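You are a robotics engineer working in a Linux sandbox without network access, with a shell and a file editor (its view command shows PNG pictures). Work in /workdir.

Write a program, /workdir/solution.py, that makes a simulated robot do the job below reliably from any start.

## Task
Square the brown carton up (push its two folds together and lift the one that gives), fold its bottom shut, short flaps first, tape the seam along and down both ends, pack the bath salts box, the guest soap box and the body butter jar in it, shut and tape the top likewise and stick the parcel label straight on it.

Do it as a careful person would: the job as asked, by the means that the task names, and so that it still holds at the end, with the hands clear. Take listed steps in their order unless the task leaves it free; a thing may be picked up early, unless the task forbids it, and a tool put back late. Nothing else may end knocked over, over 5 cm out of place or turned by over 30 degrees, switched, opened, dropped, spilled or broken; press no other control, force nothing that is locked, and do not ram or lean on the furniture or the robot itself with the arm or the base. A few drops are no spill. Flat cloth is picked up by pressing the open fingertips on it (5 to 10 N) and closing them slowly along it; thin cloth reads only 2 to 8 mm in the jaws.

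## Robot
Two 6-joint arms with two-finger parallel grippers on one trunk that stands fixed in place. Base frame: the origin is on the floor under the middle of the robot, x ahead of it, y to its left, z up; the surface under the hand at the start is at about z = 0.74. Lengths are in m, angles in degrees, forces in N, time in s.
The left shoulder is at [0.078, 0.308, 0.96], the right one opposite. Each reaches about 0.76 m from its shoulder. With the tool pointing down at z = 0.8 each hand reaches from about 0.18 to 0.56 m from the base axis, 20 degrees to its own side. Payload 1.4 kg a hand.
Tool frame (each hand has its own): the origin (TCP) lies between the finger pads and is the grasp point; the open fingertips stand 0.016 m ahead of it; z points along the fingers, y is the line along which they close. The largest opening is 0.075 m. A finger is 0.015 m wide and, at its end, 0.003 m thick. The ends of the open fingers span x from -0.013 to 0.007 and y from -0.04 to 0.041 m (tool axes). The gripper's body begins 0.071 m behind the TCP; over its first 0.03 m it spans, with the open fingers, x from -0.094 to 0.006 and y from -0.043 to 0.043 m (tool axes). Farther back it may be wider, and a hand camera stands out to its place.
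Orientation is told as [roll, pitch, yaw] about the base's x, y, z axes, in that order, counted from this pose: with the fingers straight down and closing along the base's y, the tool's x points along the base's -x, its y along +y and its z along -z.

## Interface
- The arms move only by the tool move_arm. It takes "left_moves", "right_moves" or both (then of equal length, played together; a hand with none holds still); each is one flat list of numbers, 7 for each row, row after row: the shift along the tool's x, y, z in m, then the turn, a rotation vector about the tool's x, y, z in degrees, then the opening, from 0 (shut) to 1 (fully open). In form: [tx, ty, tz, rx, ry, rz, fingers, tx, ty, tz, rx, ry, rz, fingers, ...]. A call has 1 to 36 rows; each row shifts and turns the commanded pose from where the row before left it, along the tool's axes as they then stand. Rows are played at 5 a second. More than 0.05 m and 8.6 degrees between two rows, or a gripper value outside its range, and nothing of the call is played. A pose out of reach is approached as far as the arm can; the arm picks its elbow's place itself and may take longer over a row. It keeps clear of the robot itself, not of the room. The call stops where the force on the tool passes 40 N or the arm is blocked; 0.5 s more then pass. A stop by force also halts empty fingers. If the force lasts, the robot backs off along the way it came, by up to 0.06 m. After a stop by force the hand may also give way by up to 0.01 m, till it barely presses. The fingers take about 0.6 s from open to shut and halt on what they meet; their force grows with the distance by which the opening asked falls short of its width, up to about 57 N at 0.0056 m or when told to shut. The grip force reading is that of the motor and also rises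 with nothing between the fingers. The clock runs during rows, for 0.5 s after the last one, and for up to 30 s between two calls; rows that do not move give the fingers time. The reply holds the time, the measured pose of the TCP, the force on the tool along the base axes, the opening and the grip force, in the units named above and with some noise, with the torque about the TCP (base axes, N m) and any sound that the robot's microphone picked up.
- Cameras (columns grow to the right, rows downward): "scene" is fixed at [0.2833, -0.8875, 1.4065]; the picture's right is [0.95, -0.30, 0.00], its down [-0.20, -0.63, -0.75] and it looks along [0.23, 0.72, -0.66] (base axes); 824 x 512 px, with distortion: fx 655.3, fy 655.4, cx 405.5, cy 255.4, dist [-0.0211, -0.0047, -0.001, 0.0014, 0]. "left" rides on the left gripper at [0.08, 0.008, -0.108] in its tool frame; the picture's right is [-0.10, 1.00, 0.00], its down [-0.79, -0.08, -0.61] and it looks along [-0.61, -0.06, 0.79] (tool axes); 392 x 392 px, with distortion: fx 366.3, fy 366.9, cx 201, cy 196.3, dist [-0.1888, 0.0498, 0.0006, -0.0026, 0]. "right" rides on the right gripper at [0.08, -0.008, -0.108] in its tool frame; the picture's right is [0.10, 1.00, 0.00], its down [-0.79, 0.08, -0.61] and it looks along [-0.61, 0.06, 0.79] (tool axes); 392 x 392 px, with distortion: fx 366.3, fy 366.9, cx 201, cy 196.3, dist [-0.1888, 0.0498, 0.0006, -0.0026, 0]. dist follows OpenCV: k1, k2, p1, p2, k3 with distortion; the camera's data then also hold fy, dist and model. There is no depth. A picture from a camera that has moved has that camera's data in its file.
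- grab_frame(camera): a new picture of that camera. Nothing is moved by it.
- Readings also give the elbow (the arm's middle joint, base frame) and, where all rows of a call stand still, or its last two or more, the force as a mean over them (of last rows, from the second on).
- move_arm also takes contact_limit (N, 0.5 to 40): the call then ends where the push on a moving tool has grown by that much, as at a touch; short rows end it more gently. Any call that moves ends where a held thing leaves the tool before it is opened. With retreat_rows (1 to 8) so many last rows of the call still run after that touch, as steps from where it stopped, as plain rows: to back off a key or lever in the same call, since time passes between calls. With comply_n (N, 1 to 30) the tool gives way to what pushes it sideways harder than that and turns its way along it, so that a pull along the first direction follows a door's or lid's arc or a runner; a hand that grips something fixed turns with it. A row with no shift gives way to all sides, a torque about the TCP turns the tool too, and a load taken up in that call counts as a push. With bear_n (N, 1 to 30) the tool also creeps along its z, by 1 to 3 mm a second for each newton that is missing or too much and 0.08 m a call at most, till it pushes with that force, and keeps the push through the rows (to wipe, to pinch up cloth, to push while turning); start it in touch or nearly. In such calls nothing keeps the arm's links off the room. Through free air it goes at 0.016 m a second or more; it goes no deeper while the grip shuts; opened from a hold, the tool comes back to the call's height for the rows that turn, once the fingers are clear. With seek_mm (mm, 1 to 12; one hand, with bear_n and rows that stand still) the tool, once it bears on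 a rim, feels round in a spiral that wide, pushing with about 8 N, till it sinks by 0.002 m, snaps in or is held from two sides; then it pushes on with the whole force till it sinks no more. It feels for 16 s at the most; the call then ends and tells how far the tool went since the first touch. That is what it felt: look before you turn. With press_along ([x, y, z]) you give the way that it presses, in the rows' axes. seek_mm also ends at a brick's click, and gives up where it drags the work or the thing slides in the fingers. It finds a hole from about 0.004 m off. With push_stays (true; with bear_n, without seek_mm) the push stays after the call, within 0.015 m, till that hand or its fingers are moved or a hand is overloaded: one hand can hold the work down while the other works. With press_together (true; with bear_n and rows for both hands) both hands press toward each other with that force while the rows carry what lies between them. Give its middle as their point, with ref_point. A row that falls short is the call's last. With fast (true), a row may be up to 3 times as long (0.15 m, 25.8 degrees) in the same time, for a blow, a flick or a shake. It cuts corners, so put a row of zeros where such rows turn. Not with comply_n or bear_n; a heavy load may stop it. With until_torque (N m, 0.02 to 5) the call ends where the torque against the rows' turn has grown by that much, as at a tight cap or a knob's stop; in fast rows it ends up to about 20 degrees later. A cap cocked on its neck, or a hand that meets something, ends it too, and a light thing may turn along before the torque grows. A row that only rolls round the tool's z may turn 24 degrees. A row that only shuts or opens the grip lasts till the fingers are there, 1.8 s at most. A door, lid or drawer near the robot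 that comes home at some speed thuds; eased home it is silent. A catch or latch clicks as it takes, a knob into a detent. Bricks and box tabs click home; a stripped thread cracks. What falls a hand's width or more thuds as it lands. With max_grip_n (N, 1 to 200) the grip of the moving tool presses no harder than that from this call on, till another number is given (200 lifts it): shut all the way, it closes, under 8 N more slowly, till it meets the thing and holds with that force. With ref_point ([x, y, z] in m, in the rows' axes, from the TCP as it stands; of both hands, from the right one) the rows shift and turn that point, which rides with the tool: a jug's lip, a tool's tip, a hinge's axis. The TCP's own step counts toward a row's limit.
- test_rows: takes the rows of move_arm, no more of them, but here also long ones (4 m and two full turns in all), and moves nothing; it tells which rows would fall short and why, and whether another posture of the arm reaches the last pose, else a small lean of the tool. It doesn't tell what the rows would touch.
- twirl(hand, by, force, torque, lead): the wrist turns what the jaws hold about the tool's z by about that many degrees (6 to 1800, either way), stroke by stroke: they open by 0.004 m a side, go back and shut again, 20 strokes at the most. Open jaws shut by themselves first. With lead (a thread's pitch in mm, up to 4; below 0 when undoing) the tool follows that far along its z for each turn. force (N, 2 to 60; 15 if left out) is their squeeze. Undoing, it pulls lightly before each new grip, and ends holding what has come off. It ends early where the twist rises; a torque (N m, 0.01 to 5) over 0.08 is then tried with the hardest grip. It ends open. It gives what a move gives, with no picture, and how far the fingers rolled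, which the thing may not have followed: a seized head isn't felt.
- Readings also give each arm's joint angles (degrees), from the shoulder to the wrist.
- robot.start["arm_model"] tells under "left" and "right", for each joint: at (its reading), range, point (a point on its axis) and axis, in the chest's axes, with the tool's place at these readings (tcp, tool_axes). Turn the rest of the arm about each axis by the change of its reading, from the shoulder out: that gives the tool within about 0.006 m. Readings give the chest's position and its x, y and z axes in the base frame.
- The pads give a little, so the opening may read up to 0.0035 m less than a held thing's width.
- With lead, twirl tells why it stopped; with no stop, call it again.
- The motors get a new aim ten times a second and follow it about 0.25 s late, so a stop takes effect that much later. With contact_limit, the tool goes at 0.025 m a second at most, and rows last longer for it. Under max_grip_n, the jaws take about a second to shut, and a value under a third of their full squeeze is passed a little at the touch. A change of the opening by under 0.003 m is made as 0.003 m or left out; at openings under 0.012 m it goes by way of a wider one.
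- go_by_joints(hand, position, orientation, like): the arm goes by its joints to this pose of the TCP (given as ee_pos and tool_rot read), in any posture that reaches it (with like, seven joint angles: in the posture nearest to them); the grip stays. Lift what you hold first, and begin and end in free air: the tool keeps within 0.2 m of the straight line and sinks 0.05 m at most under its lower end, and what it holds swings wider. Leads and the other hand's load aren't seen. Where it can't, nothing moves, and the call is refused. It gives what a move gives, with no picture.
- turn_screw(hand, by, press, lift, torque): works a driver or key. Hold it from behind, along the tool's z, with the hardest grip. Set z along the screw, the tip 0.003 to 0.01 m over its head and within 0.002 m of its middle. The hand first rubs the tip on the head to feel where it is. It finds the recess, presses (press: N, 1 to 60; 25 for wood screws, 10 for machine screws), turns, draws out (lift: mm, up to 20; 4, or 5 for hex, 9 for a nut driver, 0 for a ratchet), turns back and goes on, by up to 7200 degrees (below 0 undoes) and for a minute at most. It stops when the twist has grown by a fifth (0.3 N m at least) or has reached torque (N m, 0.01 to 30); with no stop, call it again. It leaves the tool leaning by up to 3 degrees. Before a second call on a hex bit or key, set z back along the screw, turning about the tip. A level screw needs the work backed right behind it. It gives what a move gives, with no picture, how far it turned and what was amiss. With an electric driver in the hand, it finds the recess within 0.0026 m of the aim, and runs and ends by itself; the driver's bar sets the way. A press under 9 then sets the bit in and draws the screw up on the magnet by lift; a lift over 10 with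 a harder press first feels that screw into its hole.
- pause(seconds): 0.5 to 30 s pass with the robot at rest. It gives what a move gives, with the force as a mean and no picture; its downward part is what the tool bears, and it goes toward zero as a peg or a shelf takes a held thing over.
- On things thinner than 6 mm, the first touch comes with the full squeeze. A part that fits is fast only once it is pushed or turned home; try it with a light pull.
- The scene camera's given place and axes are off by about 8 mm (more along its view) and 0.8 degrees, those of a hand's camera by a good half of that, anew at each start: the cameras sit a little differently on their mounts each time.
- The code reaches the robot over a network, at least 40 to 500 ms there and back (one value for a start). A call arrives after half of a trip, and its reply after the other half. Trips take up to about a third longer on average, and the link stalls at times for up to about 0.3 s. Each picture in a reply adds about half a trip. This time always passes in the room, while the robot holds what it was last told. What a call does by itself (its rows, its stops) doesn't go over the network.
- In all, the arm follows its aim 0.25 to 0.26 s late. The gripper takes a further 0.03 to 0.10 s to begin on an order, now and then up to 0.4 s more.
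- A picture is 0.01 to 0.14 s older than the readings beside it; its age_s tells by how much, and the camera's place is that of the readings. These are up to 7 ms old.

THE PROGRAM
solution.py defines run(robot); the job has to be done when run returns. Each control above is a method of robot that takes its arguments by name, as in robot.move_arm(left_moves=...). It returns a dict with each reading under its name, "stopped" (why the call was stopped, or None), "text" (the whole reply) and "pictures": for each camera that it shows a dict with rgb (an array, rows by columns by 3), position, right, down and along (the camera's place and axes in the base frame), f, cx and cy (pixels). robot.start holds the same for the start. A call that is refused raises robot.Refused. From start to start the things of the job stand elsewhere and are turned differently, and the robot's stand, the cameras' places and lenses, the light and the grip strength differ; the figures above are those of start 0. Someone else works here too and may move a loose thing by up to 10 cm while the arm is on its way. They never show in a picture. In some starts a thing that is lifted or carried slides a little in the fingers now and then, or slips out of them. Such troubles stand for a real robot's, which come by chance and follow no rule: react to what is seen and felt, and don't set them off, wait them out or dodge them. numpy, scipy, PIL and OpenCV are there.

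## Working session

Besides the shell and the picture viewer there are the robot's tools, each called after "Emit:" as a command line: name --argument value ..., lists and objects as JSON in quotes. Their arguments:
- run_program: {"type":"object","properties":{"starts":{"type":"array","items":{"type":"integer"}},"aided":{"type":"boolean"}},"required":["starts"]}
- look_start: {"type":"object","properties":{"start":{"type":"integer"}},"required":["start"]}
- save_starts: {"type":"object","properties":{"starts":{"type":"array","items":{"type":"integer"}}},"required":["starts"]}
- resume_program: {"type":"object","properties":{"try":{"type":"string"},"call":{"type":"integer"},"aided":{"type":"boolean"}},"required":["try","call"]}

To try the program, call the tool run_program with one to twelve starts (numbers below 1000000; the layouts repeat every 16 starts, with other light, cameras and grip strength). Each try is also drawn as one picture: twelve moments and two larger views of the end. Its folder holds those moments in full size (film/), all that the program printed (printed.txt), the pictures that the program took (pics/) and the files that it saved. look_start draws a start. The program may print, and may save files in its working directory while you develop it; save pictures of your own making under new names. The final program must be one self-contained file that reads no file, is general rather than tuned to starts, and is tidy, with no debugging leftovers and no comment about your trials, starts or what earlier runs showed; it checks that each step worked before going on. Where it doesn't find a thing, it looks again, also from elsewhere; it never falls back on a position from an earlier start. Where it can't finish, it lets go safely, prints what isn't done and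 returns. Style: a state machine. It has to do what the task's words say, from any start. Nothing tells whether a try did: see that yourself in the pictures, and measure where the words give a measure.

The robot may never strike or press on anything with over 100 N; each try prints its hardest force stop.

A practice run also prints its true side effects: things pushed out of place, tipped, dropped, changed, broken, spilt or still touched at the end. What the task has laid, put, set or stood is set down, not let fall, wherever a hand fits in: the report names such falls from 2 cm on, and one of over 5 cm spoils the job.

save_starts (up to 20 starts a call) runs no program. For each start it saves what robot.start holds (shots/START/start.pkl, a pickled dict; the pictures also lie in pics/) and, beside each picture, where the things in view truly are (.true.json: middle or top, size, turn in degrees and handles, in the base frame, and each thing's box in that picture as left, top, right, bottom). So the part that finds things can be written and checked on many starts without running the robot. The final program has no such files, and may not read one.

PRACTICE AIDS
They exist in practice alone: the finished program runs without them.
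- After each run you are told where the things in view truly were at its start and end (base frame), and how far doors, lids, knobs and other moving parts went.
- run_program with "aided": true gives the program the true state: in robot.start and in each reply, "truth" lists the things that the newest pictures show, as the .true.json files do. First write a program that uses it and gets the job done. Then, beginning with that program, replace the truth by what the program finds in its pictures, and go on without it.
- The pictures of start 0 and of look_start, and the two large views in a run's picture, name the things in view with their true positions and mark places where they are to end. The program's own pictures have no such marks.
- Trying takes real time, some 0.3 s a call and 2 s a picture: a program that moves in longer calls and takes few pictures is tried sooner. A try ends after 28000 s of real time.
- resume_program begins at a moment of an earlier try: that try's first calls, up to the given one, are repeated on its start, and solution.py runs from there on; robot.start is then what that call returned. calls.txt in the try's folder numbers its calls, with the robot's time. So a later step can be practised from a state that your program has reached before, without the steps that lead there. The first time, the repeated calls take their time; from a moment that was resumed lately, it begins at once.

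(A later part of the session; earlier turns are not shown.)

```bash
cd /workdir && cat p/f_eyes.py p/g_survey.py
```

```text
# ---------------------------------------------------------------- looking

USUAL_POSTURES = np.array([(20.0, 20, 85, 70, 90, 0), (45.0, 45, 70, 45, 90, 0), (-10.0, 30, 90, 55, 90, 0)])


def picture_pose(picture):
    left, _, right = np.linalg.svd(np.column_stack([picture[key] for key in ('right', 'down', 'along')]))
    return np.array(picture['position'], float), left @ right


class Eyes:
    def __init__(self, hands):
        self.hands, self.random = hands, np.random.default_rng(0)
        self.scene = self.given = picture_pose(hands.robot.start['pictures']['scene'])
        self.mounts, self.errors = {}, np.zeros(2 * ARM_ERRORS + 6)
        for arm in (hands.left, hands.right):
            (eye, axes), (p, R) = picture_pose(hands.robot.start['pictures'][arm.name]), arm.reading
            self.mounts[arm] = (R.T @ (eye - p), R.T @ axes)

    def camera(self, arm, p, R):
        return p + R @ self.mounts[arm][0], R @ self.mounts[arm][1]

    def view(self, arm=None):
        """A new picture from this arm's camera, or from the scene camera."""
        name = arm.name if arm else 'scene'
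        picture = self.hands.robot.grab_frame(camera=name)['pictures'][name]
        view = View(picture, *(self.camera(arm, arm.p, arm.R) if arm else self.scene))
        view.arm, view.joints = arm, arm and arm.joints
        for each in (self.hands.left, self.hands.right):
            parts = arm_parts(each.side, each.p, each.R, each.width / 0.075)
            for points, radius in parts[:3] if each is arm else parts:
                view.cover(points, radius + (0 if each is arm else 0.008))
        return view

    def viewpoints(self, arm, target, boxes, distances=(0.33, 0.5), lowest=45):
        """Rows of joint angles at which the arm is clear and its camera has the target above the fingertips."""
        count = 6000
        turns = self.random.uniform((0, 0, 0), (360, 90 - lowest, 360), (count, 3))
        axes = Rotation.from_euler('ZYZ', turns, degrees=True).as_matrix() @ DOWN
        eyes = target - axes @ unit([0, -0.1, 1]) * self.random.uniform(*distances, (count, 1))
        R = axes @ self.mounts[arm][1].T
        joints = inverse(arm.side, eyes - R @ self.mounts[arm][0], R)
        joints = joints[slack(joints).min(1) > 9][:400]
        return joints[clearance(arm.side, joints, arm.shape(1.0), boxes, self.hands.other(arm).balls()).min(1) > 0.035]

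    def go_to(self, arm, joints, boxes):
        places, axes, _ = forward(arm.side, joints)
        arm.trim = np.zeros(6)
        self.hands.go(arm, self.hands.route(arm, (places[0], axes[0], 1.0), boxes))
        arm.idle = True

    def look(self, target, boxes, arms, spread=(0.1, 0.12, 0.05), **options):
        """Pictures from the scene camera and from these hands, which go where they hide little of the target."""
        points, eyes = target + grid(1, 1, depth=True) * spread, [self.scene[0]]
        for arm in arms:
            rows = self.viewpoints(arm, target, boxes, **options)
            if not len(rows):
                continue
            cost = np.linalg.norm((rows - arm.joints) * JOINT_WEIGHTS, axis=1) + 4 * np.maximum(rows[:, 0] - 25, 0)
            cost += 400 * sum(shadow(arm.side, rows, eye, points) for eye in eyes)
            other = self.hands.other(arm)
            if len(eyes) > 1 or len(arms) == 1:
                cost += [400 * shadow(other.side, other.joints, self.camera(arm, p, R)[0], points)[0]
                         for p, R in zip(*forward(arm.side, rows)[:2])]
            for row in rows[cost.argsort()[:4]]:
                with contextlib.suppress(NoWay):
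                    self.go_to(arm, row, boxes)
                    break
            eyes.append(self.camera(arm, arm.p, arm.R)[0])
        return self.glance(*arms)

    def glance(self, *arms):
        self.hands.wait(0.5)
        return [self.view(arm) for arm in (None, *arms)]

    def views_round(self, arm, targets, boxes, **options):
        """One picture of each target, from postures that differ as much as they can."""
        chosen, views = [], []
        for target in targets:
            rows = self.viewpoints(arm, target, boxes, **options)
            if len(rows):
                gaps = [np.linalg.norm((rows - other) * JOINT_WEIGHTS, axis=1) for other in chosen or [arm.joints]]
                chosen.append(rows[np.min(gaps, 0).argmax() if chosen else gaps[0].argmin()])
        while chosen:
            joints = chosen.pop(np.linalg.norm((chosen - arm.joints) * JOINT_WEIGHTS, axis=1).argmin())
            with contextlib.suppress(NoWay):
                self.go_to(arm, joints, boxes)
                self.hands.wait(0.5)
                views.append(self.view(arm))
        return views

    def fit_mount(self, arm, views):
        """Place the camera on its hand by the fingers, which alone stay sharp in the mean of its pictures."""
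        mean = View(dict(views[0].picture, rgb=np.mean([view.picture['rgb'] for view in views], 0)), *self.mounts[arm])
        shifts = grid(0.016, 0.002, depth=True)
        eye = mean.eye - shifts[mean.score(fingers_shape(), shifts, 0.002).argmax()]
        eye, share = refine(lambda x: (fingers_shape(), [(x, mean.axes)]), eye, near(eye, 0.005), [mean])
        if share > 0.7:
            self.mounts[arm] = (eye, mean.axes)

    def calibrate(self, views, places, rough=False):
        """Fit the arms' errors, the scene camera and the things' places together, so that all pictures agree."""
        arms, names, given = (self.hands.left, self.hands.right), list(places), self.given

        def split(x):
            errors, scene, things = np.split(x, [2 * ARM_ERRORS, 2 * ARM_ERRORS + 6])
            return (dict(zip(arms, errors.reshape(2, -1))), (given[0] + 0.008 * scene[:3], given[1] @ rot(0.7 * scene[3:])),
                    dict(zip(names, things.reshape(-1, 3))))

        def model(x):
            errors, scene, things = split(x)
            return together(things), [self.camera(view.arm, *calibrated(view.arm.side, view.joints, errors[view.arm]))
                                      if view.arm else scene for view in views]

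        def prior(x):
            """All errors are small, and those at the fingertips are some millimetres."""
            tips = [calibrated(arm.side, joints, errors)[0] - forward(arm.side, joints)[0][0]
                    for arm, errors in split(x)[0].items() for joints in USUAL_POSTURES]
            return np.concatenate([x[:len(self.errors)], np.ravel(tips) / 0.008, stay(x[len(self.errors):])])

        x = np.concatenate([self.errors, *places.values()])
        stay = near(x[len(self.errors):], np.tile([0.03, 0.03, 8], len(names)))
        for view, pose in zip(views, model(x)[1]):
            view.eye, view.axes = pose
        if rough:
            matches = [(view, view.match(together({name: line_up(name, places[name], view) for name in names}), 6))
                       for view in views]
            for _ in range(2):
                x = adjust(model, x, prior, matches, [30, 15, 8, 4, 3, 3])
        x, share = refine(model, x, prior, views, (6, 4, 3) if rough else (5, 3, 2, 2))
        errors, self.scene, things = split(x)
        self.errors = x[:len(self.errors)]
        for arm in arms:
            arm.correct(errors[arm])
        places.update(things)
        return share


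def together(places):
    return sum((SHAPES[name].placed(*place) for name, place in places.items()), Shape())


def line_up(name, place, view):
    """Where a thing shows in a picture whose camera is not calibrated yet; out of the way if it hardly shows."""
    shape = SHAPES[name].placed(*place)
    if view.lookup(view.free, view.project(shape.edges[:, 0])).mean() < 0.3:
        return place + [0, 5, 0]
    return search(lambda x: SHAPES[name].placed(*x), [view], place, 0.066, place[2] + np.arange(-9, 10, 3)[:, None], 0.006)[0][1]


def showing(views, place, least=0.5):
    """The views that show the table round this place, the clearest first."""
    points = np.array([*place[:2], TABLE + 0.02]) + grid(0.1, 0.05)
    shares = {view: view.lookup(view.free, view.project(points)).mean() for view in views}
    return sorted((view for view in views if shares[view] > least), key=lambda view: -shares[view])


def find(name, views, centre, reach, step=0.008, screens=(), height=0.0):
    yaws = {'jar': [0], 'label': range(-50, 51, 10), 'leaflet': range(-30, 31, 5), 'gun': range(-90, 91, 8),
            'flat': range(-135, -44, 3)}.get(name, range(0, 180, 10))
    shape = SHAPES[name].moved(height * UP, np.eye(3))
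    return locate(lambda x: shape.placed(*x), views, centre, reach, [[yaw] for yaw in yaws], (0.01, 0.01, 10), step, screens)


def find_carton(views, likely, reach, turns, skews=None):
    """The carton that fits the pictures best among those that stand or lie like the likely one, and how well it does."""
    def carton(x):
        return Carton(*x[:4], x[4:], likely.lower, likely.lying)

    def support(x, flap=None):
        shape = carton(x).shape(flap)
        return sum(view.support(shape) for view in views)

    def polish(x):
        return refine(lambda x: (carton(x).shape(), poses), x, near(x, [0.01, 0.01, 5, 5, 5, 5, 5, 5]), views)

    poses = [(view.eye, view.axes) for view in views]
    others = [(likely.yaw + turn, skew, *likely.flaps) for turn in turns for skew in skews or [likely.skew]]
    found = search(lambda x: carton(x).shape(), views, likely.place, reach, others, 0.008)
    x = first = max((polish(x)[0] for _, x in found[:5]), key=support)
    for flap in () if likely.lying else (0, 2, 1, 3):
        tries = [np.where(np.arange(8) == 4 + flap, angle, x) for angle in range(-12, 93, 4)]
        x = max(tries, key=lambda x: support(x, flap) - 0.2 * abs(x[4 + flap] - likely.flaps[flap]))
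    tries = [x for x in (x, first) if min(x[[4, 6]]) < 78] + [np.array([*first[:3], 90, 90, 90, 90, 90])]
    x, share = max(map(polish, tries), key=lambda fit: support(fit[0]))
    return carton(x), support(x), share


def tape_share(views, carton, points):
    """The share of these points of the seam (in the carton's axes) that are more orange than the card beside them."""
    shape = carton.shape()

    def redness(view, aside):
        return view.redness(carton.rim + (points + [0, aside, 0]) @ carton.axes.T, shape)

    gains = np.array([redness(view, 0.012 * side) - redness(view, 0.038 * side) for view in views for side in (-1, 1)])
    return (gains > np.where(points[:, 2] < 0, 0.075, 0.25)).any(0).mean()


# ---------------------------------------------------------------- the table and what stands on it

ITEMS = ('salts', 'soap', 'jar')
UNSEEN = [Box([0.55, 0, 0.76], 0, [0.35, 0.9, 0.08]), Box([0.85, -0.3, 0.85], 0, [0.24, 0.6, 0.17])]


def on_table(place, height=0.0):
    return np.array([place[0], place[1], TABLE + height])


def plain(share, colours):
    """Whether a fit is good enough to be trusted."""
    return share + 0.5 * min(colours, 0.6) > 0.85


class Bench:
    """Where things stand: (x, y, yaw) by name, and the carton."""

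    def __init__(self, hands, eyes):
        self.hands, self.eyes = hands, eyes
        self.places, self.homes, self.carton, self.grip, self.views = {}, {}, None, None, []

    def boxes(self, *without):
        """What the arms have to keep clear of."""
        boxes = [Box(self.eyes.scene[0], 0, [0.06] * 3)]
        if not self.homes:
            return boxes + UNSEEN
        boxes += together({name: place for name, place in self.places.items() if name not in without}).solids
        boxes.append(Box(on_table(self.homes['leaflet']) + [0.3, -0.5, 0], 0, [0.27, 0.3, 0.13]))
        return boxes + ([] if 'carton' in without else [self.carton.bulk()])

    def work_place(self, room, nearest=0.45):
        """Where the carton's middle is `room` from the tray, as near to the arms as the table and the leaflet allow."""
        tray, leaflet = self.homes['tray'], self.homes['leaflet']
        y = SHAPES['tray'].placed(*tray).edges[..., 1].min() - room
        foot = leaflet[0] - (y - leaflet[1]) * math.tan(math.radians(leaflet[2]))
        return np.array([min(max(nearest, tray[0] - 0.025), foot - 0.18), y])

    def seek(self, name, arm, centre, reach, views, step=0.012):
        """Find a thing in one of the pictures, or else in new ones from elsewhere."""
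        for fresh in range(4):
            for view in views:
                place, *quality = find(name, [view], centre, reach, step)
                if plain(*quality):
                    return place
            target = on_table(centre) + fresh * 0.04 * heading(120 * fresh)
            views = self.eyes.views_round(arm, [target] * (1 + bool(fresh)), self.boxes(), distances=(0.42, 0.55), lowest=55)
        raise Trouble('the ' + name + ' was not found')

    def survey(self):
        """Find all things, and calibrate the arms and the cameras on them."""
        eyes, left, right, places = self.eyes, self.hands.left, self.hands.right, {}
        views = eyes.look(np.array([0.45, -0.12, TABLE]), self.boxes(), (right, left), spread=(0.12, 0.25, 0))
        places['flat'] = self.seek('flat', right, np.array([0.45, -0.15]), 0.3, views[:1])
        across = heading(places['flat'][2])
        middle = on_table(places['flat']) + 0.085 * across
        places['tray'] = self.seek('tray', left, middle - 0.35 * across, 0.2, views[:1])
        targets = [on_table(places['tray'], 0.03) + [0.05, 0, 0], middle]
        views += eyes.views_round(right, [targets[0]] * 4 + [targets[1]] * 6, self.boxes())
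        places['gun'] = self.seek('gun', right, middle + 0.31 * across - [0.05, 0, 0], 0.22, [])
        hub = on_table(places['gun'], 0.03) + 0.09 * heading(places['gun'][2])
        views += eyes.views_round(right, [hub] * 3, self.boxes(), distances=(0.3, 0.42), lowest=55)
        views += eyes.views_round(left, [targets[0]] * 6 + [targets[1]] * 4, self.boxes())
        for arm in (left, right):
            eyes.fit_mount(arm, [view for view in views if view.arm is arm])
        eyes.calibrate(views, places, rough=True)
        aside = {'tray': places.pop('tray')}
        for name, centre, reach in (*((item, aside['tray'], 0.14) for item in ITEMS),
                                    ('label', aside['tray'] + [0.17, 0, 0], 0.18)):
            places[name], *quality = find(name, showing(views, centre)[:6], centre, reach)
            if not plain(*quality):
                places[name] = self.seek(name, left, centre, reach + 0.08, [], 0.008)
        if eyes.calibrate(views, places) < 0.6:
            raise Trouble('the pictures do not agree with each other')
        aside['tray'] = find('tray', showing(views, aside['tray'])[:6], aside['tray'], 0.02)[0]
        behind = middle + [0.27, 0, 0]
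        aside['leaflet'] = find('leaflet', views[:1] + showing(views[1:], behind, 0.3)[:5], behind, 0.2, 0.012)[0]
        self.carton = Carton(*places.pop('flat'), skew=FLAT_SKEW, lying=True)
        self.places = {**places, **aside}
        self.homes = dict(self.places)

    def see(self, name):
        """Look where a thing stands now, farther round if it is not where it was."""
        old = self.places.get(name, self.homes[name])
        arms = (self.hands.right,) if name == 'gun' else (self.hands.left, self.hands.right)
        for attempt in range(5):
            target = on_table(old, 0.03) + 0.09 * heading(old[2]) * (name == 'gun') + 0.1 * heading(90 * attempt) * (attempt > 1)
            views = self.eyes.look(target, self.boxes(), arms, spread=(0.06, 0.06, 0.02), distances=(0.33, 0.5), lowest=55)
            place, *quality = find(name, views, old, 0.11 + 0.04 * attempt, screens=self.carton.panels())
            log('SEE', name, I((place - old) * [1000, 1000, 1]), np.round(quality, 2), true_miss(self, name, place))
            if plain(*quality):
                self.places[name] = place
                return
        raise Trouble('the ' + name + ' was not found')

    def confirm(self, name, arm):
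        """With the hand about to touch a thing: has it been moved meanwhile?"""
        old = self.places[name]
        place, *quality = find(name, self.eyes.glance(arm), old, 0.11, screens=self.carton.panels())
        log('CONFIRM', name, I((place - old) * [1000, 1000, 1]), np.round(quality, 2), true_miss(self, name, place))
        if plain(*quality) and (norm((place - old)[:2]) > 0.012 or name != 'jar' and abs(wrap(place[2] - old[2], 180)) > 12):
            self.places[name] = place
            raise Trouble('the ' + name + ' has been moved')

    def see_carton(self):
        """Look at the carton. If it is not about as expected, try the other ways in which it can stand or lie."""
        for _ in range(3):
            likely = self.carton
            self.views = views = self.eyes.look(likely.middle + 0.05 * UP, self.boxes(), (self.hands.right, self.hands.left),
                                                distances=(0.38, 0.56))
            carton, support, share = find_carton(views, likely, 0.11, range(-24, 25, 6))
            if share < 0.6 or support < 120:
                log('DOUBT', cstr(carton), round(support), round(share, 2))
                fits = [find_carton(views, Carton(*likely.place[:2], -90, 90, flaps, lower, lying), 0.2, turns, skews)
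                        for flaps, lower in likely.ways()
                        for lying, turns, skews in ((True, range(-45, 46, 9), (FLAT_SKEW, 15, 30, 45, 65, 88)),
                                                    (False, range(-60, 120, 9), [90] if lower else (60, 75, 90)))]
                carton, support, share = max([(carton, support, share), *fits], key=lambda fit: fit[1])
            log('CARTON', cstr(carton), round(support), round(share, 2), true_miss(self, 'carton', carton))
            self.carton = carton
            if share >= 0.55 and support >= 120:
                return carton
            self.carton = likely
        raise Trouble('the carton was not found')

    def confirm_carton(self, *arms):
        """Settle the hands next to the carton: has it been moved meanwhile?"""
        self.hands.settle(*arms)
        views, old = self.eyes.glance(*arms), self.carton
        carton, support, share = find_carton(views, old, 0.11, range(-18, 19, 6))
        before = sum(view.support(old.shape()) for view in views)
        log('CONFIRM', cstr(carton), round(support), round(before), round(share, 2), true_miss(self, 'carton', carton))
        if share > 0.6 and support > before + 100 and norm(carton.place - old.place) > 0.02:
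            self.carton = carton
            raise Trouble('the carton has been moved')
```

```bash
cd /workdir && cat p/j_tape.py p/k_pack.py p/l_label.py
```

```text
# ---------------------------------------------------------------- taping

GUN_BALLS = np.array([(0.11, 0.015, 0, 0.05), (0.1244, 0.027, 0, 0.06), (0.18, -0.015, 0, 0.03), (*ROLLER, 0.028), (-0.05, 0, 0, 0.022)])
GUN_WEIGHT = 6.0
SPIN = -15


def gun_grip(backward):
    """The tool's pose in the gun's axes. Only with the camera toward the roller can the wrist hold the gun upright."""
    return np.array([0.04, 0, -0.003]), aim([sind(22), 0, -cosd(22)], x=[1 if backward else -1, 0, 0])


def on_gun(place, grip, height=0.0, opening=0.0):
    """The hand's pose with this grip on the gun as it lies at the place."""
    axes = rot(place[2] * UP)
    return on_table(place, GUN_HEIGHT + height) + axes @ grip[0], axes @ grip[1], opening


def hold_gun(bench, grip):
    bench.grip = grip
    bench.hands.right.load = np.column_stack([(GUN_BALLS[:, :3] - grip[0]) @ grip[1], GUN_BALLS[:, 3]])
    bench.hands.right.weight = GUN_WEIGHT


def pick_gun(bench, backward):
    hands, right, place, grip = bench.hands, bench.hands.right, bench.places['gun'], gun_grip(backward)
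    hands.travel(right, [on_gun(place, grip, height, 0.7) for height in (0.09, 0.05)], bench.boxes())
    hands.settle(right)
    bench.confirm('gun', right)
    hands.move(right=on_gun(place, grip, 0, 0.7), step=0.015)
    hands.move(right=on_gun(place, grip), max_grip_n=200)
    log('gunwidth', right.width)
    if not 0.017 < right.width < 0.027:
        raise Trouble("the gun's handle is not between the fingers")
    hold_gun(bench, grip)
    right.holds = ('gun', bench.places.pop('gun'))
    hands.move(right=on_gun(place, grip, 0.06), step=0.015)


def put_gun(bench, place):
    hands, right, grip = bench.hands, bench.hands.right, bench.grip
    hands.travel(right, [on_gun(place, grip, 0.06)], bench.boxes())
    hands.settle(right)
    hands.move(right=[on_gun(place, grip, height) for height in (0.02, 0.002)], step=0.008)
    right.load, right.weight, right.holds = right.load[:0], 0.0, None
    bench.places['gun'], bench.grip = place, None
    hands.move(right=[on_gun(place, grip)] * 2 + [on_gun(place, grip, 0, 0.7)] * 3 + [on_gun(place, grip, 0.09, 0.7)])


def gun_rest(bench):
    """The place next to its own where the gun can be taken with the camera toward the roller."""
    home, hub = bench.homes['gun'], GUN_BALLS[1, :3]
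    middle = on_table(home) + rot(home[2] * UP) @ hub
    middle[0] = max(min(middle[0] - 0.02, 0.47), bench.homes['tray'][0] - 0.04)
    places = [np.array([*(middle - rot(yaw * UP) @ hub)[:2], yaw]) for yaw in range(0, 61, 3)]
    return min(places, key=lambda place: 0.1 * abs(place[2] - home[2]) + sum(
        bench.hands.right.lacks(*on_gun(place + [0, 0, -4], gun_grip(True), height)[:2], hand_balls(0.7, False), []).sum()
        for height in (0, 0.09)))


def at_seam(bench, along, height, lean, force=np.zeros(3), aside=0.0):
    """The hand's pose with the gun's roller at this place in the seam's plane, pushing with this force."""
    carton, (p, R) = bench.carton, bench.grip
    axes = aim(-carton.v, x=-sind(lean) * carton.u - cosd(lean) * UP)
    pose = carton.rim + along * carton.u + aside * carton.v + height * UP + axes @ (p - ROLLER), axes @ R, 0.0
    return bench.hands.right.pressing(pose, force, (ROLLER - p) @ R)


def bring_gun(bench):
    bench.hands.travel(bench.hands.right, [at_seam(bench, 0.19, 0.0, 40)], bench.boxes())
    bench.hands.settle(bench.hands.right)


def lay_strip(bench):
    """Roll the tape up the right end, over the edge and along the seam past its middle; there the blade cuts it.

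    The soft wrist makes the roller jump as it passes the edge, so it is eased over and then brought back to the edge.
    """
    hands, right, carton = bench.hands, bench.hands.right, bench.carton
    wall, top, low = LONG / 2 + CARD + ROLLER_RADIUS, CARD / 2 + ROLLER_RADIUS, -0.05 if carton.lower else -0.06
    offset = np.zeros(2)

    def roll(along, height, lean, push=0.0, press=0.0):
        """Gives where the roller has got to."""
        hands.move(right=at_seam(bench, along + offset[0], height, lean, -push * carton.u - press * UP, offset[1]), step=0.007, turn=4)
        roller = (right.tip((ROLLER - bench.grip[0]) @ bench.grip[1]) - carton.rim) @ carton.axes
        offset[1] -= 0.6 * roller[1] * bool(push or press)
        log('   roller', I(roller * 1000), true_roller(bench))
        return roller

    hands.move(right=[at_seam(bench, wall + gap, low, 45) for gap in (0.04, 0.015)], step=0.02)
    hands.settle(right)
    offset[0] = np.clip(roll(wall, low, 45, 6.5)[0] - wall, -0.012, 0.012)
    for height in (-0.035, -0.015):
        roll(wall, height, 44, 6)
    for height in np.arange(-0.004, 0.025, 0.004):
        if roll(wall, height, 42, 4.5)[0] < wall + offset[0] - 0.014:
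            break
    else:
        raise Trouble('the roller does not pass the edge')
    roll(0.108, top, 38, 0, 2)
    if roll(0.108, top, 32, 0, 7)[2] < top - 0.012:
        raise Trouble('the roller has slipped off the edge')
    for step in ((0.085, top, 26), (0.04, top, 22), (0, top, 20), (-0.04, top, 20)):
        roll(*step, 1, 8)
    hands.move(right=[at_seam(bench, along, top + height, lean) for along, height, lean in
                      ((-0.045, 0.012, 35), (-0.05, 0.035, 55), (-0.04, 0.1, 45))], step=0.012, turn=5)
    bench.carton = Carton(*carton.place[:2], carton.yaw, 90, [90] * 4, carton.lower)


def let_go(bench):
    left = bench.hands.left
    bench.hands.move(left.backed(0.03 * UP - 0.01 * bench.carton.u, 0.09 * UP - 0.05 * bench.carton.u))


def spin(bench, place):
    """Two fingertips on opposite walls, at opposite ends, turn the shut carton clockwise: half a turn takes two goes."""
    hands, carton, boxes = bench.hands, bench.carton, bench.boxes('carton')
    left, right, bulk = hands.left, hands.right, carton.bulk()
    crosswise = abs(wrap(carton.yaw, 180)) > 55
    length, width = (LONG / 2, SHORT / 2) if crosswise else (SHORT / 2, LONG / 2)
    start = 90 + wrap(carton.yaw + 90 * crosswise, 180)
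    turn = SPIN * crosswise - start

    def tip(arm, share, gap, lift=0.0):
        middle, yaw = carton.rim + share * (on_table(place) - carton.place), start + share * turn
        point = middle + arm.side * ((length - 0.028) * heading(yaw) + (width + CARD + gap) * heading(yaw + 90))
        body = Box(bulk.centre + middle - carton.rim, rot(share * turn * UP) @ bulk.axes, bulk.half)
        if arm is right:
            wish, offset, other = aim(-UP, x=heading(yaw + 90)), FLAT_SIDE, None
        else:
            wish, offset = aim(heading(yaw / 3 - 68) - 0.8 * UP, x=-UP), TIP
            other = right.balls(tip(right, share, gap, lift * share))
        return arm.fit([point + (lift - 0.025) * UP], wish, offset, boxes=boxes + [body], other=other, gap=0.008)[0]

    for arm in (right, left):
        hands.travel(arm, [tip(arm, 0, 0.025, 0.06)], bench.boxes())
    bench.confirm_carton(left, right)
    hands.move(tip(left, 0, 0.018), tip(right, 0, 0.018))
    hands.settle(left, right)
    hands.move(*([tip(arm, share, 0) for share in np.linspace(0, 1, 10)] for arm in (left, right)), step=0.012)
    hands.move(*([tip(arm, 1, 0.018), tip(arm, 1, 0.03, 0.07)] for arm in (left, right)), step=0.02)
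    bench.carton = Carton(*place, wrap(carton.yaw + turn + 60, 180) - 60, 90, carton.flaps, carton.lower)


# ---------------------------------------------------------------- packing

SLOTS = {'salts': (0.0, 0.036), 'soap': (-0.044, -0.034), 'jar': (0.044, -0.034)}
SLANTS = np.arange(-35, 36, 5)
ITEM_GRIPS = np.array([aim([sind(slant), 0, -cosd(slant)], x=[1, 0, 0]) for slant in SLANTS])


def grip_height(name):
    return SIZES[name][2] / 2 + 0.008


def item_balls(name):
    """Balls that fill an item, in its own axes from the grip point; the first is its middle."""
    length, width, height = SIZES[name]
    return np.array([(x * (length - height) / 2, y * (width - height) / 2, -0.008, height / 2)
                     for x, y in ((0, 0), (1, 1), (1, -1), (-1, 1), (-1, -1))])


def over_item(name, places, lift=0.0):
    """For each of the item's places: the hand's place, and its axes for each grip."""
    points = np.array([on_table(place, TRAY_FLOOR - TABLE + grip_height(name) + lift) for place in places])
    return points[:, None], np.array([rot(place[2] * UP) for place in places])[:, None] @ ITEM_GRIPS


def reach_margins(bench, arm, name, places):
    hand, boxes = hand_balls(1.0) + [0, 0, 0, -0.004], bench.boxes(name)
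    return np.minimum(*(arm.margin(*over_item(name, places, lift), hand, boxes) for lift in (0, 0.06))).clip(max=0.016)


def ways_to_take(bench, arm, name):
    """For each grip: the margin that the arm has at best, and the yaw for it. The fingers turn a box that is a little askew."""
    turns = np.arange(0, 360, 6)
    askew = np.abs(wrap(turns, 180)) * (name != 'jar')
    places = bench.places[name] + turns[askew < 15, None] * UP
    margins = reach_margins(bench, arm, name, places) - 0.0003 * askew[askew < 15, None]
    rolls = inverse(arm.side, on_table(places[0]), np.array([rot(yaw * UP) @ ITEM_GRIPS[0] for yaw in places[:, 2]]))[:, 5]
    return margins.max(0), places[(margins - 1e-6 * np.abs(rolls)[:, None]).argmax(0), 2]


def surroundings(carton):
    """All that lies outside the open carton's walls and flaps."""
    return [Box(middle + 0.048 * axes[:, 1] + FLAP / 2 * UP, axes, [0.2, 0.05, (depth + FLAP) / 2])
            for middle, axes, _, depth in map(carton.wall, range(4))]


def packing_poses(bench, name):
    """For each grip: the room that the hand has at best in the carton, and that pose."""
    carton, (along, across) = bench.carton, SLOTS[name]
    leans, sides = np.repeat(np.arange(-6, 19, 3), 2), np.tile([0, 180], 9)
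    axes = np.array([rot(lean * carton.u) @ rot((carton.yaw + side) * UP) for lean, side in zip(leans, sides)])[:, None] @ ITEM_GRIPS
    points = carton.place + along * carton.u + across * carton.v + np.outer(2 * CARD + grip_height(name) + 0.0004 * abs(leans), UP)
    rooms = bench.hands.right.margin(points[:, None], axes, hand_balls(0.3, tips=False), surroundings(carton)).clip(max=0.014)
    rooms -= 0.0004 * abs(leans - 150 * across)[:, None]
    return rooms.max(0), [(points[best], axes[best, i]) for i, best in enumerate(rooms.argmax(0))]


def take_item(bench, arm, name, yaw, grip):
    hands, (points, axes) = bench.hands, over_item(name, [(*bench.places[name][:2], yaw)])
    pose = (points[0, 0], axes[0, grip], 1.0)
    hands.travel(arm, [raised(pose, 0.06), raised(pose, 0.04)], bench.boxes())
    hands.settle(arm)
    bench.confirm(name, arm)
    hands.go(arm, pose, step=0.012)
    hands.go(arm, (None, None, 0.0), max_grip_n=20)
    log('width', arm.width)
    if abs(arm.width - SIZES[name][1] + 0.002) > 0.006:
        raise Trouble('the ' + name + ' is not between the fingers')
    balls = item_balls(name)
    arm.load, arm.weight = np.column_stack([balls[:, :3] @ ITEM_GRIPS[grip], balls[:, 3]]), 1.5
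    arm.holds = (name, bench.places.pop(name), arm.goal)
    hands.go(arm, raised(arm.goal, 0.06), step=0.015)


def set_down(bench, arm, name, way):
    """Lower the item along the way, let go, and come back."""
    hands, opening = bench.hands, (SIZES[name][1] + 0.01) / 0.075
    hands.travel(arm, way[:1], bench.boxes())
    hands.go(arm, way[1:-1], step=0.02)
    hands.settle(arm)
    hands.go(arm, raised(way[-1], -0.004), step=0.008)
    arm.load, arm.weight, arm.holds = arm.load[:0], 0.0, None
    hands.go(arm, [(*way[-1][:2], opening)] * 3 + [(p, R, opening) for p, R, _ in way[-2::-1]], step=0.02, max_grip_n=200)


def hand_over(bench, name, grips):
    """The left hand sets the item on or beside the tray, where the right one can take it with one of these grips."""
    left, right, tray = bench.hands.left, bench.hands.right, bench.places['tray']
    spots = np.array([(tray[0] + x, tray[1] + y, yaw) for x in np.arange(-0.07, 0.03, 0.015) for y in np.arange(-0.22, 0.08, 0.015)
                      for yaw in range(0, 360, 15)])
    corners = np.array([on_table(spot, 0.02) + item_balls(name)[:, :3] @ rot(spot[2] * UP).T for spot in spots])
    beside, radius = Box(on_table(tray), tray[2], [0.1, 0.105, 1]).distance(corners), SIZES[name][2] / 2 + 0.008
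    flat = (beside.max(1) < -radius) | (beside.min(1) > radius + 0.01) & (corners[..., 0].min(1) > tray[0] - 0.11 + radius)
    spots = spots[flat & (np.min([box.distance(corners).min(1) for box in bench.boxes(name, 'tray')], 0) > radius + 0.012)]
    if not len(spots):
        raise Trouble('there is no room to pass the ' + name + ' on')
    takes, yaws = ways_to_take(bench, left, name)
    retakes = np.max([reach_margins(bench, right, name, spots + turn * UP)[:, grips] for turn in (0, 180)], (0, 2))[:, None]
    scores = np.minimum(np.minimum(takes, reach_margins(bench, left, name, spots)), retakes) + 0.1 * retakes
    scores -= 8e-5 * abs(SLANTS) + 1e-5 * abs(wrap(spots[:, 2:] - yaws)) + 0.003 * spots[:, 1:2]
    spot, grip = np.unravel_index(scores.argmax(), scores.shape)
    log('relay', name, I(spots[spot] * [1000, 1000, 1]), SLANTS[grip], round(scores.max() * 1000))
    if scores.max() < 0:
        raise Trouble('the ' + name + ' is out of reach')
    take_item(bench, left, name, yaws[grip], grip)
    points, axes = over_item(name, [spots[spot]])
    set_down(bench, left, name, [(points[0, 0] + height * UP, axes[0, grip], 0.0) for height in (0.06, 0.015, 0)])
    bench.places[name] = spots[spot]


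def pack(bench, name):
    """Set the item in the carton, or first within the right hand's reach. Tells whether it is in."""
    right, carton = bench.hands.right, bench.carton
    (rooms, poses), (takes, yaws) = packing_poses(bench, name), ways_to_take(bench, right, name)
    grips = rooms > rooms.max() - 0.004
    scores = np.where(grips, takes + 0.5 * (rooms - rooms.max()), -1)
    log('rooms', name, I(rooms * 1000), I(rotvec(poses[scores.argmax()][1] @ ITEM_GRIPS[scores.argmax()].T)), 'direct', round(scores.max() * 1000))
    if scores.max() < 0.005:
        hand_over(bench, name, grips)
        return False
    grip = scores.argmax()
    take_item(bench, right, name, yaws[grip], grip)
    p, R = poses[grip]
    inward = -carton.v * ((p - carton.place) @ carton.v)
    steps = ((0.21, 0.8), (0.17, 0.7), (0.13, 0.6), (0.09, 0.4), (0.055, 0))
    way = right.fit([p + height * UP + share * inward for height, share in steps], R, np.zeros(3), 0.5, surroundings(carton), gap=0.008)
    set_down(bench, right, name, [(p, R, 0.0) for p, R, _ in way] + [(p + 0.015 * UP, R, 0.0), (p, R, 0.0)])
    return True


# ---------------------------------------------------------------- the label

BITE, LABEL_ASIDE = 0.016, -0.036
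LAYING = ((-0.04, 0.11, 20), (-0.04, 0.065, 20), (-0.042, 0.055, 20), (-0.048, 0.04, 22), (-0.053, 0.025, 25), (-0.056, 0.012, 28))


def pinching_label(edge, ahead, pitch, side, opening=0.0):
    """The left hand's pose with its fingers above and below the label's edge, the camera to this side."""
    R = aim(cosd(pitch) * ahead - sind(pitch) * UP, x=side * cross(UP, ahead))
    return edge + BITE * ahead - R @ TIP, R, opening


def hanging_label(edge, yaw, pitch, droop):
    slopes = pitch + droop * (1 - np.linspace(1, 0, 7) ** 3)
    line = edge + np.cumsum([0 * UP] + [cosd(a) * heading(yaw) - sind(a) * UP for a in slopes], 0) * LABEL[0] / 7
    aside = LABEL[1] / 2 * heading(yaw + 90)
    return Shape(chain([*(line + aside), *(line - aside)[::-1]]), [], [('white', line[2:-1] + side * aside) for side in (-0.87, 0.87)])


def label_spot(carton, along=0.0, height=0.0):
    return carton.rim + along * carton.u + LABEL_ASIDE * carton.v + (CARD / 2 + height) * UP


def take_label(bench):
    """Pinch the label's free end and peel it off, with a grip that serves for laying it too."""
    hands, left, carton, place = bench.hands, bench.hands.left, bench.carton, bench.places['label']
    ahead, boxes = heading(place[2]), bench.boxes('label', 'carton')
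    edge = on_table(place, LABEL_HEIGHT - TABLE) - LABEL[0] / 2 * ahead

    def at(pitch, side, back, up=0.0, opening=0.0):
        return pinching_label(edge - back * ahead + up * UP, ahead, pitch, side, opening)

    def ease(way):
        poses = [at(*way, 0.06), at(*way, 0), at(*way, 0.05, 0.1)]
        poses += [pinching_label(label_spot(carton, *step[:2]), carton.u, step[2], way[1]) for step in LAYING]
        return min(0.02, *(left.margin(p, R, hand_balls(0.45, False), boxes) for p, R, _ in poses)) - 0.0002 * abs(way[0] - 6)

    way = max(((pitch, side) for pitch in range(0, 36, 5) for side in (1, -1)), key=ease)
    log('pitch', way, ease(way))
    hands.travel(left, [at(*way, back, 0, 0.45) for back in (0.06, 0.04)], bench.boxes())
    hands.settle(left)
    bench.confirm('label', left)
    hands.move(at(*way, 0, 0, 0.45), step=0.01)
    hands.settle(left)
    hands.move(at(*way, 0), max_grip_n=200)
    hands.move([at(*way, *step) for step in ((0, 0.01), (0.005, 0.025), (0.015, 0.045), (0.03, 0.07), (0.05, 0.1))], step=0.008)
    left.load, left.holds = np.array([(0, 0, 0.06, 0.04), (0, 0.03, 0.08, 0.03), (0, -0.03, 0.08, 0.03)]), ('label', way[1])


def dab(bench, alongs, opening=0.0, other=None):
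    """The right fingertips press on the label at these places."""
    hands, right, carton = bench.hands, bench.hands.right, bench.carton

    def finger(along, height, force=0.0):
        pose, = right.fit([label_spot(carton, along, height)], aim(-0.35 * carton.u - UP, carton.v), TIP, opening,
                          bench.boxes('carton'), other=other)
        return right.pressing(pose, -force * UP)

    hands.travel(right, [finger(alongs[0] + 0.02, 0.07)], bench.boxes())
    hands.settle(right)
    for along in alongs:
        hands.move(right=[finger(along, 0.015), finger(along, 0), finger(along, 0, 5), finger(along, 0, 5)], step=0.01)
        if other is None:
            hands.move(right=finger(along, 0.015), step=0.01)


def lay_label(bench):
    """Line the hanging label up with the seam, and lower it till its free end sticks; that end is held as the fingers let go."""
    hands, left, right, carton, side = bench.hands, bench.hands.left, bench.hands.right, bench.carton, bench.hands.left.holds[1]
    shift, yaw = np.zeros(3), carton.yaw

    def hold(along, height, pitch, opening=0.0):
        return pinching_label(label_spot(carton, along, height) + shift, heading(yaw), pitch, side, opening)

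    hands.travel(left, [hold(*LAYING[0])], bench.boxes())
    hands.settle(left)
    edge, pitch = label_spot(carton, *LAYING[0][:2]), LAYING[0][2]
    for _ in range(3):
        views = bench.eyes.look(edge + 0.06 * carton.u, bench.boxes(), (right,), spread=(0.04, 0.05, 0.02), distances=(0.25, 0.4))
        found, *quality = locate(lambda x: hanging_label([*x[:2], edge[2]], x[2], pitch, x[3]), views, edge, 0.025,
                                 [(yaw + turn, droop) for turn in range(-18, 19, 3) for droop in (10, 20, 30)], (0.01, 0.01, 8, 10), 0.004)
        log('HANG', I((found[:2] - edge[:2]) * 1000), I([found[2] - yaw, found[3]]), np.round(quality, 2), true_label(bench))
        if plain(*quality):
            break
    else:
        left.load, left.holds = left.load[:0], None
        raise Trouble('the label is not in the fingers')
    shift[:2], yaw = edge[:2] - found[:2], 2 * yaw - found[2]
    hands.move([hold(*step) for step in LAYING[:2]], step=0.008)
    hands.settle(left)
    log('OVER', true_label(bench))
    left.load, left.holds = left.load[:0], None
    hands.move([hold(*step) for step in LAYING[2:]], step=0.008)
    dab(bench, [0.043], other=left.balls())
    hands.move([hold(*LAYING[-1], 0.15)] * 2, step=0.008)
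    hands.move(left.backed(*(-back * carton.u + up * UP for back, up in ((0.01, 0), (0.024, 0.002), (0.04, 0.015), (0.08, 0.06)))), step=0.008)
    hands.move(right=right.backed(0.02 * UP, 0.07 * UP), step=0.015)


def press_label(bench):
    dab(bench, np.linspace(0.048, -0.048, 9))
    dab(bench, np.linspace(-0.048, 0.048, 5), 0.7)
    bench.hands.move(right=bench.hands.right.backed(0.07 * UP))
```

```bash
cd /workdir && cat hl.sh seg.sh mk.sh; W=210 ./hl.sh "101_start2"
```

```text
#!/bin/bash
# hl.sh RUNGLOB [grep-pattern] : the logs without the moves
for d in runs/$1; do echo "--- $d"; grep -v -E '^#|^   roller' $d/log.txt | grep -E "${2:-.}" | sed -E 's/ t=[0-9]+//; s/ tilt0//; s/(\.[0-9]{3})[0-9]+/\1/g' | awk '/^==/{printf "%s%s:", (NR>1?"\n":""), $2" "$3; next} {printf " %s;", $0} END{print ""}' | cut -c1-${W:-330}; done
seg () 
{ 
    awk -v a="$2" -v b="$3" '$0~"^== "a{f=1;print;next} f&&$0~"^== "b{exit} f' runs/$1/log.txt | cut -c1-${W:-135}
}
#!/bin/bash
# mk.sh [-m "mark1.pkl mark2.pkl"] extra files : dev build of solution.py from p/[a-z]_*.py
cd /workdir; H="MARK=None"
if [ "$1" = -m ]; then H="MARK='$(python3 -c "
import pickle,sys
M=[pickle.load(open(f,'rb')) for f in sys.argv[1:]]; print(*[(f.split('/')[-2],m['n']) for f,m in zip(sys.argv[1:],M)],file=sys.stderr); print(pickle.dumps(M).hex())" $2)'"; shift; shift; fi
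cat p/[a-z]_*.py p/dev.py > lib1.py
(cat lib1.py; echo "$H"; echo "$*") > solution.py; python3 -m py_compile solution.py
--- runs/101_start2
survey 0: PRINT survey: the tray was not found;
recover 32:
survey 32: PRINT survey: the pictures do not agree with each other;
recover 116:
survey 116: RES gun(-11,-6,1) salts(-10,-4,-1) soap(-10,-3,-1) jar(-10,-3,0) label(-11,-4,0) tray(-12,-4,-1) leaflet@(709,-186,-14) [-0.010 -0.003  -0.088];
square 197: CONFIRM lie(499,-163,-108,2)(1,4,0,0) 97 88 0.69 miss(0,-1,0,0); gap 0.000; gap 0.004;
judge 217: CARTON lie(493,-201,-104,88)(4,4,-4,3) 219 0.77 miss(-2,-3,-1,1);
stand 223: grasp [ 0 12  1] (35,30,25,22,30,40,48,58,65,72,80,80,78) 54; CONFIRM lie(495,-194,-104,85)(2,2,-2,4) 185 169 0.78 miss(1,3,-1,-2);
judge 242: CARTON legs(448,-155,-90,83)(1,0,0,1) 746 0.79 miss(2,-1,-1,0)(0,0,-1,0);
short_flaps 248: CONFIRM legs(448,-154,-90,83)(0,0,-3,1) 219 179 0.7 miss(2,1,-1,1)(-1,0,-5,0);
judge 260: CARTON legs(455,-155,-89,88)(1,61,-2,56) 645 0.74 miss(1,1,0,0)(2,0,-1,0);
far_flap 266: lean 20; CONFIRM legs(455,-158,-90,89)(-4,59,-4,54) 260 188 0.76 miss(2,-1,-1,2)(-3,-1,-3,-2);
judge 297: CARTON legs(470,-163,-88,89)(0,86,44,85) 604 0.82 miss(1,0,0,0)(1,-2,0,0);
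near_flap 304: CONFIRM legs(470,-165,-88,90)(-1,88,42,84) 317 256 0.85 miss(1,-2,0,1)(0,-1,-2,-1);
judge 325: CARTON legs(471,-163,-88,89)(46,86,41,85) 554 0.77 miss(1,-1,0,-1)(1,-1,0,-2);
tape 331: SEE gun (0,0,0) [0.99 1.  ] miss(0,-2,1); CONFIRM gun (1,0,-1) [0.85 1.  ] miss(1,-1,-1); gunwidth 0.021;
tape 350: SEE gun (1,2,1) [0.91 0.92] miss(2,-3,1); CONFIRM gun (-2,0,0) [0.8  0.89] miss(0,-3,0); gunwidth 0.021; fork -0.000;
judge 394: CARTON legs(471,-160,-87,90)(90,90,90,90) 359 0.73 miss(0,0,0,0)(0,0,0,0); TAPED True False False;
tape 400: SEE gun (-3,0,0) [0.94 1.  ] miss(1,-3,0); CONFIRM gun (-1,-1,1) [0.77 0.91] miss(0,-3,1); gunwidth 0.021; fork -0.001;
judge 445: CARTON legs(478,-157,-88,90)(90,90,90,90) 440 0.77 miss(1,1,-1,0)(0,0,0,0); TAPED True False False;
tape 451: SEE gun (0,1,0) [0.93 1.  ] miss(1,-1,0); CONFIRM gun (-3,1,-1) [0.79 0.89] miss(-2,0,-1); gunwidth 0.021; fork -0.000;
judge 495: CARTON legs(483,-156,-88,90)(90,90,90,90) 331 0.68 miss(2,-1,0,0)(0,0,0,0); TAPED True False True;
spin 501: CONFIRM legs(486,-157,-88,90)(90,90,90,90) 197 172 0.59 miss(5,-1,0,1)(0,0,0,0);
judge 515: CARTON legs(461,-210,-15,88)(90,90,90,90) 324 0.68 miss(-1,0,-1,-1)(0,0,0,0); TAPED False True False;
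spin 521: CONFIRM legs(466,-212,-15,91)(90,90,90,90) 266 224 0.76 miss(3,-2,0,1)(0,0,0,0);
judge 535: CARTON legs(478,-210,-93,88)(90,90,90,90) 288 0.73 miss(0,-1,0,-2)(0,0,0,0); TAPED False True False;
tape 541: SEE gun (-3,1,0) [0.88 1.  ] miss(0,-2,0); CONFIRM gun (-2,2,-1) [0.82 0.92] miss(-2,0,-1); gunwidth 0.021; fork 0.000;
judge 586: CARTON legs(480,-212,-92,90)(90,90,90,90) 380 0.78 miss(0,-3,0,1)(0,0,0,0); TAPED True True False;
tape 592: SEE gun (-1,0,0) [0.92 1.  ] miss(0,-2,0); CONFIRM gun (0,-1,1) [0.88 0.91] miss(0,-4,1); gunwidth 0.021; fork 0.000;
judge 637: CARTON legs(480,-211,-92,90)(90,90,90,90) 427 0.79 miss(-1,-3,0,0)(0,0,0,0); TAPED True True False;
tape 643: SEE gun (1,1,0) [0.91 1.  ] miss(0,-3,0); CONFIRM gun (0,0,1) [0.87 0.91] miss(1,-2,1); gunwidth 0.021; fork -0.000;
judge 687: CARTON legs(482,-209,-92,89)(90,90,90,90) 424 0.78 miss(1,-2,-1,0)(0,0,0,0); TAPED True True False;
```

```bash
cd /workdir && cat pc.py | head -40; grep -n "roller" runs/101_start2/log.txt | head -32 | cut -c1-120; ls runs/101_start2/pics | tail -12
```

```text
#!/usr/bin/env python3
"""pc.py cols size RUN n[:cam][@x,y,z,half] ... : pictures at or before the calls n (Spy numbers)"""
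import sys; sys.path.insert(0,'/workdir/exp')
from data import *
from PIL import ImageDraw
cols,S=int(sys.argv[1]),int(sys.argv[2]); ims=[]; at=None
for a in sys.argv[3:]:
    if 'start' in a: R=Replay(glob.glob('/workdir/runs/'+a)[0]); continue
    if a[0]=='@': at=eval(a[1:]) if a[1:] else None; continue
    n,_,cam=a.partition(':'); cam={'':'scene','l':'left','r':'right'}[cam]
    k=max(k for k,(f,o) in R.file.items() if k<=int(n) and cam in o['pictures']); f,o=R.file[k]; im=Image.open(f).convert('RGB')
    if at and cam=='scene':
        p=o['pictures'][cam]; v=View(dict(p,rgb=np.array(im)),*picture_pose(p)); c=v.project(np.array(at[:3])); r=at[3]*p['f']/norm(np.array(at[:3])-v.eye)
        im=im.crop((int(c[0]-r),int(c[1]-.8*r),int(c[0]+r),int(c[1]+.8*r)))
    im=im.resize((S,int(.8*S)),Image.BICUBIC); D=ImageDraw.Draw(im); D.rectangle((0,0,30,11),fill='black'); D.text((2,0),str(k),fill='yellow'); ims.append(np.array(im))
sheet(ims,cols)
223:   roller (128,-7,-55) true(135,-8,-57) lean 46 pitch -1 age 0
225:   roller (127,3,-36) true(135,2,-40) lean 42 pitch 1 age 0
227:   roller (127,2,-17) true(135,2,-21) lean 42 pitch 1 age 0
229:   roller (128,2,-4) true(136,2,-8) lean 41 pitch 2 age 0
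231:   roller (128,0,-1) true(134,-1,-3) lean 41 pitch 1 age 0
233:   roller (128,0,2) true(135,-2,-1) lean 41 pitch 1 age 0
235:   roller (112,-8,16) true(117,-9,13) lean 45 pitch -1 age 0
237:   roller (102,8,16) true(106,4,14) lean 37 pitch 1 age 0
239:   roller (103,5,14) true(108,1,12) lean 31 pitch 1 age 0
241:   roller (75,-3,13) true(77,-5,14) lean 27 pitch 1 age 0
243:   roller (29,-2,13) true(33,-5,12) lean 22 pitch 0 age 0
245:   roller (-10,-2,13) true(-7,-5,13) lean 20 pitch 0 age 0
247:   roller (-49,-3,12) true(-47,-5,13) lean 20 pitch 0 age 0
279:   roller (129,-4,-57) true(135,-15,-61) lean 45 pitch 0 age 0
281:   roller (129,3,-37) true(135,-8,-41) lean 43 pitch 1 age 0
283:   roller (129,3,-17) true(136,-6,-22) lean 42 pitch 2 age 0
285:   roller (129,2,-4) true(136,-8,-10) lean 41 pitch 2 age 0
287:   roller (130,1,-1) true(136,-10,-7) lean 41 pitch 1 age 0
289:   roller (130,0,2) true(136,-11,-4) lean 41 pitch 1 age 0
291:   roller (120,-4,15) true(124,-15,10) lean 43 pitch 1 age 0
293:   roller (108,-10,24) true(113,-23,20) lean 46 pitch -1 age 0
295:   roller (102,10,17) true(105,-4,13) lean 37 pitch 1 age 0
297:   roller (105,8,15) true(106,-4,13) lean 32 pitch 2 age 0
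299:   roller (76,-2,15) true(77,-17,13) lean 27 pitch 0 age 0
301:   roller (29,-3,15) true(29,-16,13) lean 23 pitch 1 age 0
303:   roller (-12,-2,14) true(-10,-14,13) lean 21 pitch 1 age 0
305:   roller (-51,-3,14) true(-52,-17,14) lean 21 pitch 1 age 0
337:   roller (130,-5,-56) true(135,-14,-59) lean 45 pitch 1 age 0
339:   roller (129,3,-35) true(136,-6,-39) lean 43 pitch 2 age 0
341:   roller (130,2,-16) true(134,-7,-17) lean 43 pitch 2 age 0
343:   roller (130,1,-2) true(136,-9,-7) lean 41 pitch 2 age 0
345:   roller (130,0,1) true(136,-8,-4) lean 41 pitch 2 age 0
692_right.json
692_right.png
698_scene.json
698_scene.png
699_right.json
699_right.png
737_scene.json
737_scene.png
738_right.json
738_right.png
739_left.json
739_left.png
```

```bash
cd /workdir && python3 -W ignore pc.py 3 440 101_start2 @0.47,-0.24,0.9,0.13 400 451 501 @0.48,-0.29,0.9,0.13 592 643 693 && grep -n "^== " runs/101_start2/log.txt | tail -3
```

```text
514:== judge 637 t=1270
519:== tape 643 t=1280
570:== judge 687 t=1371
```

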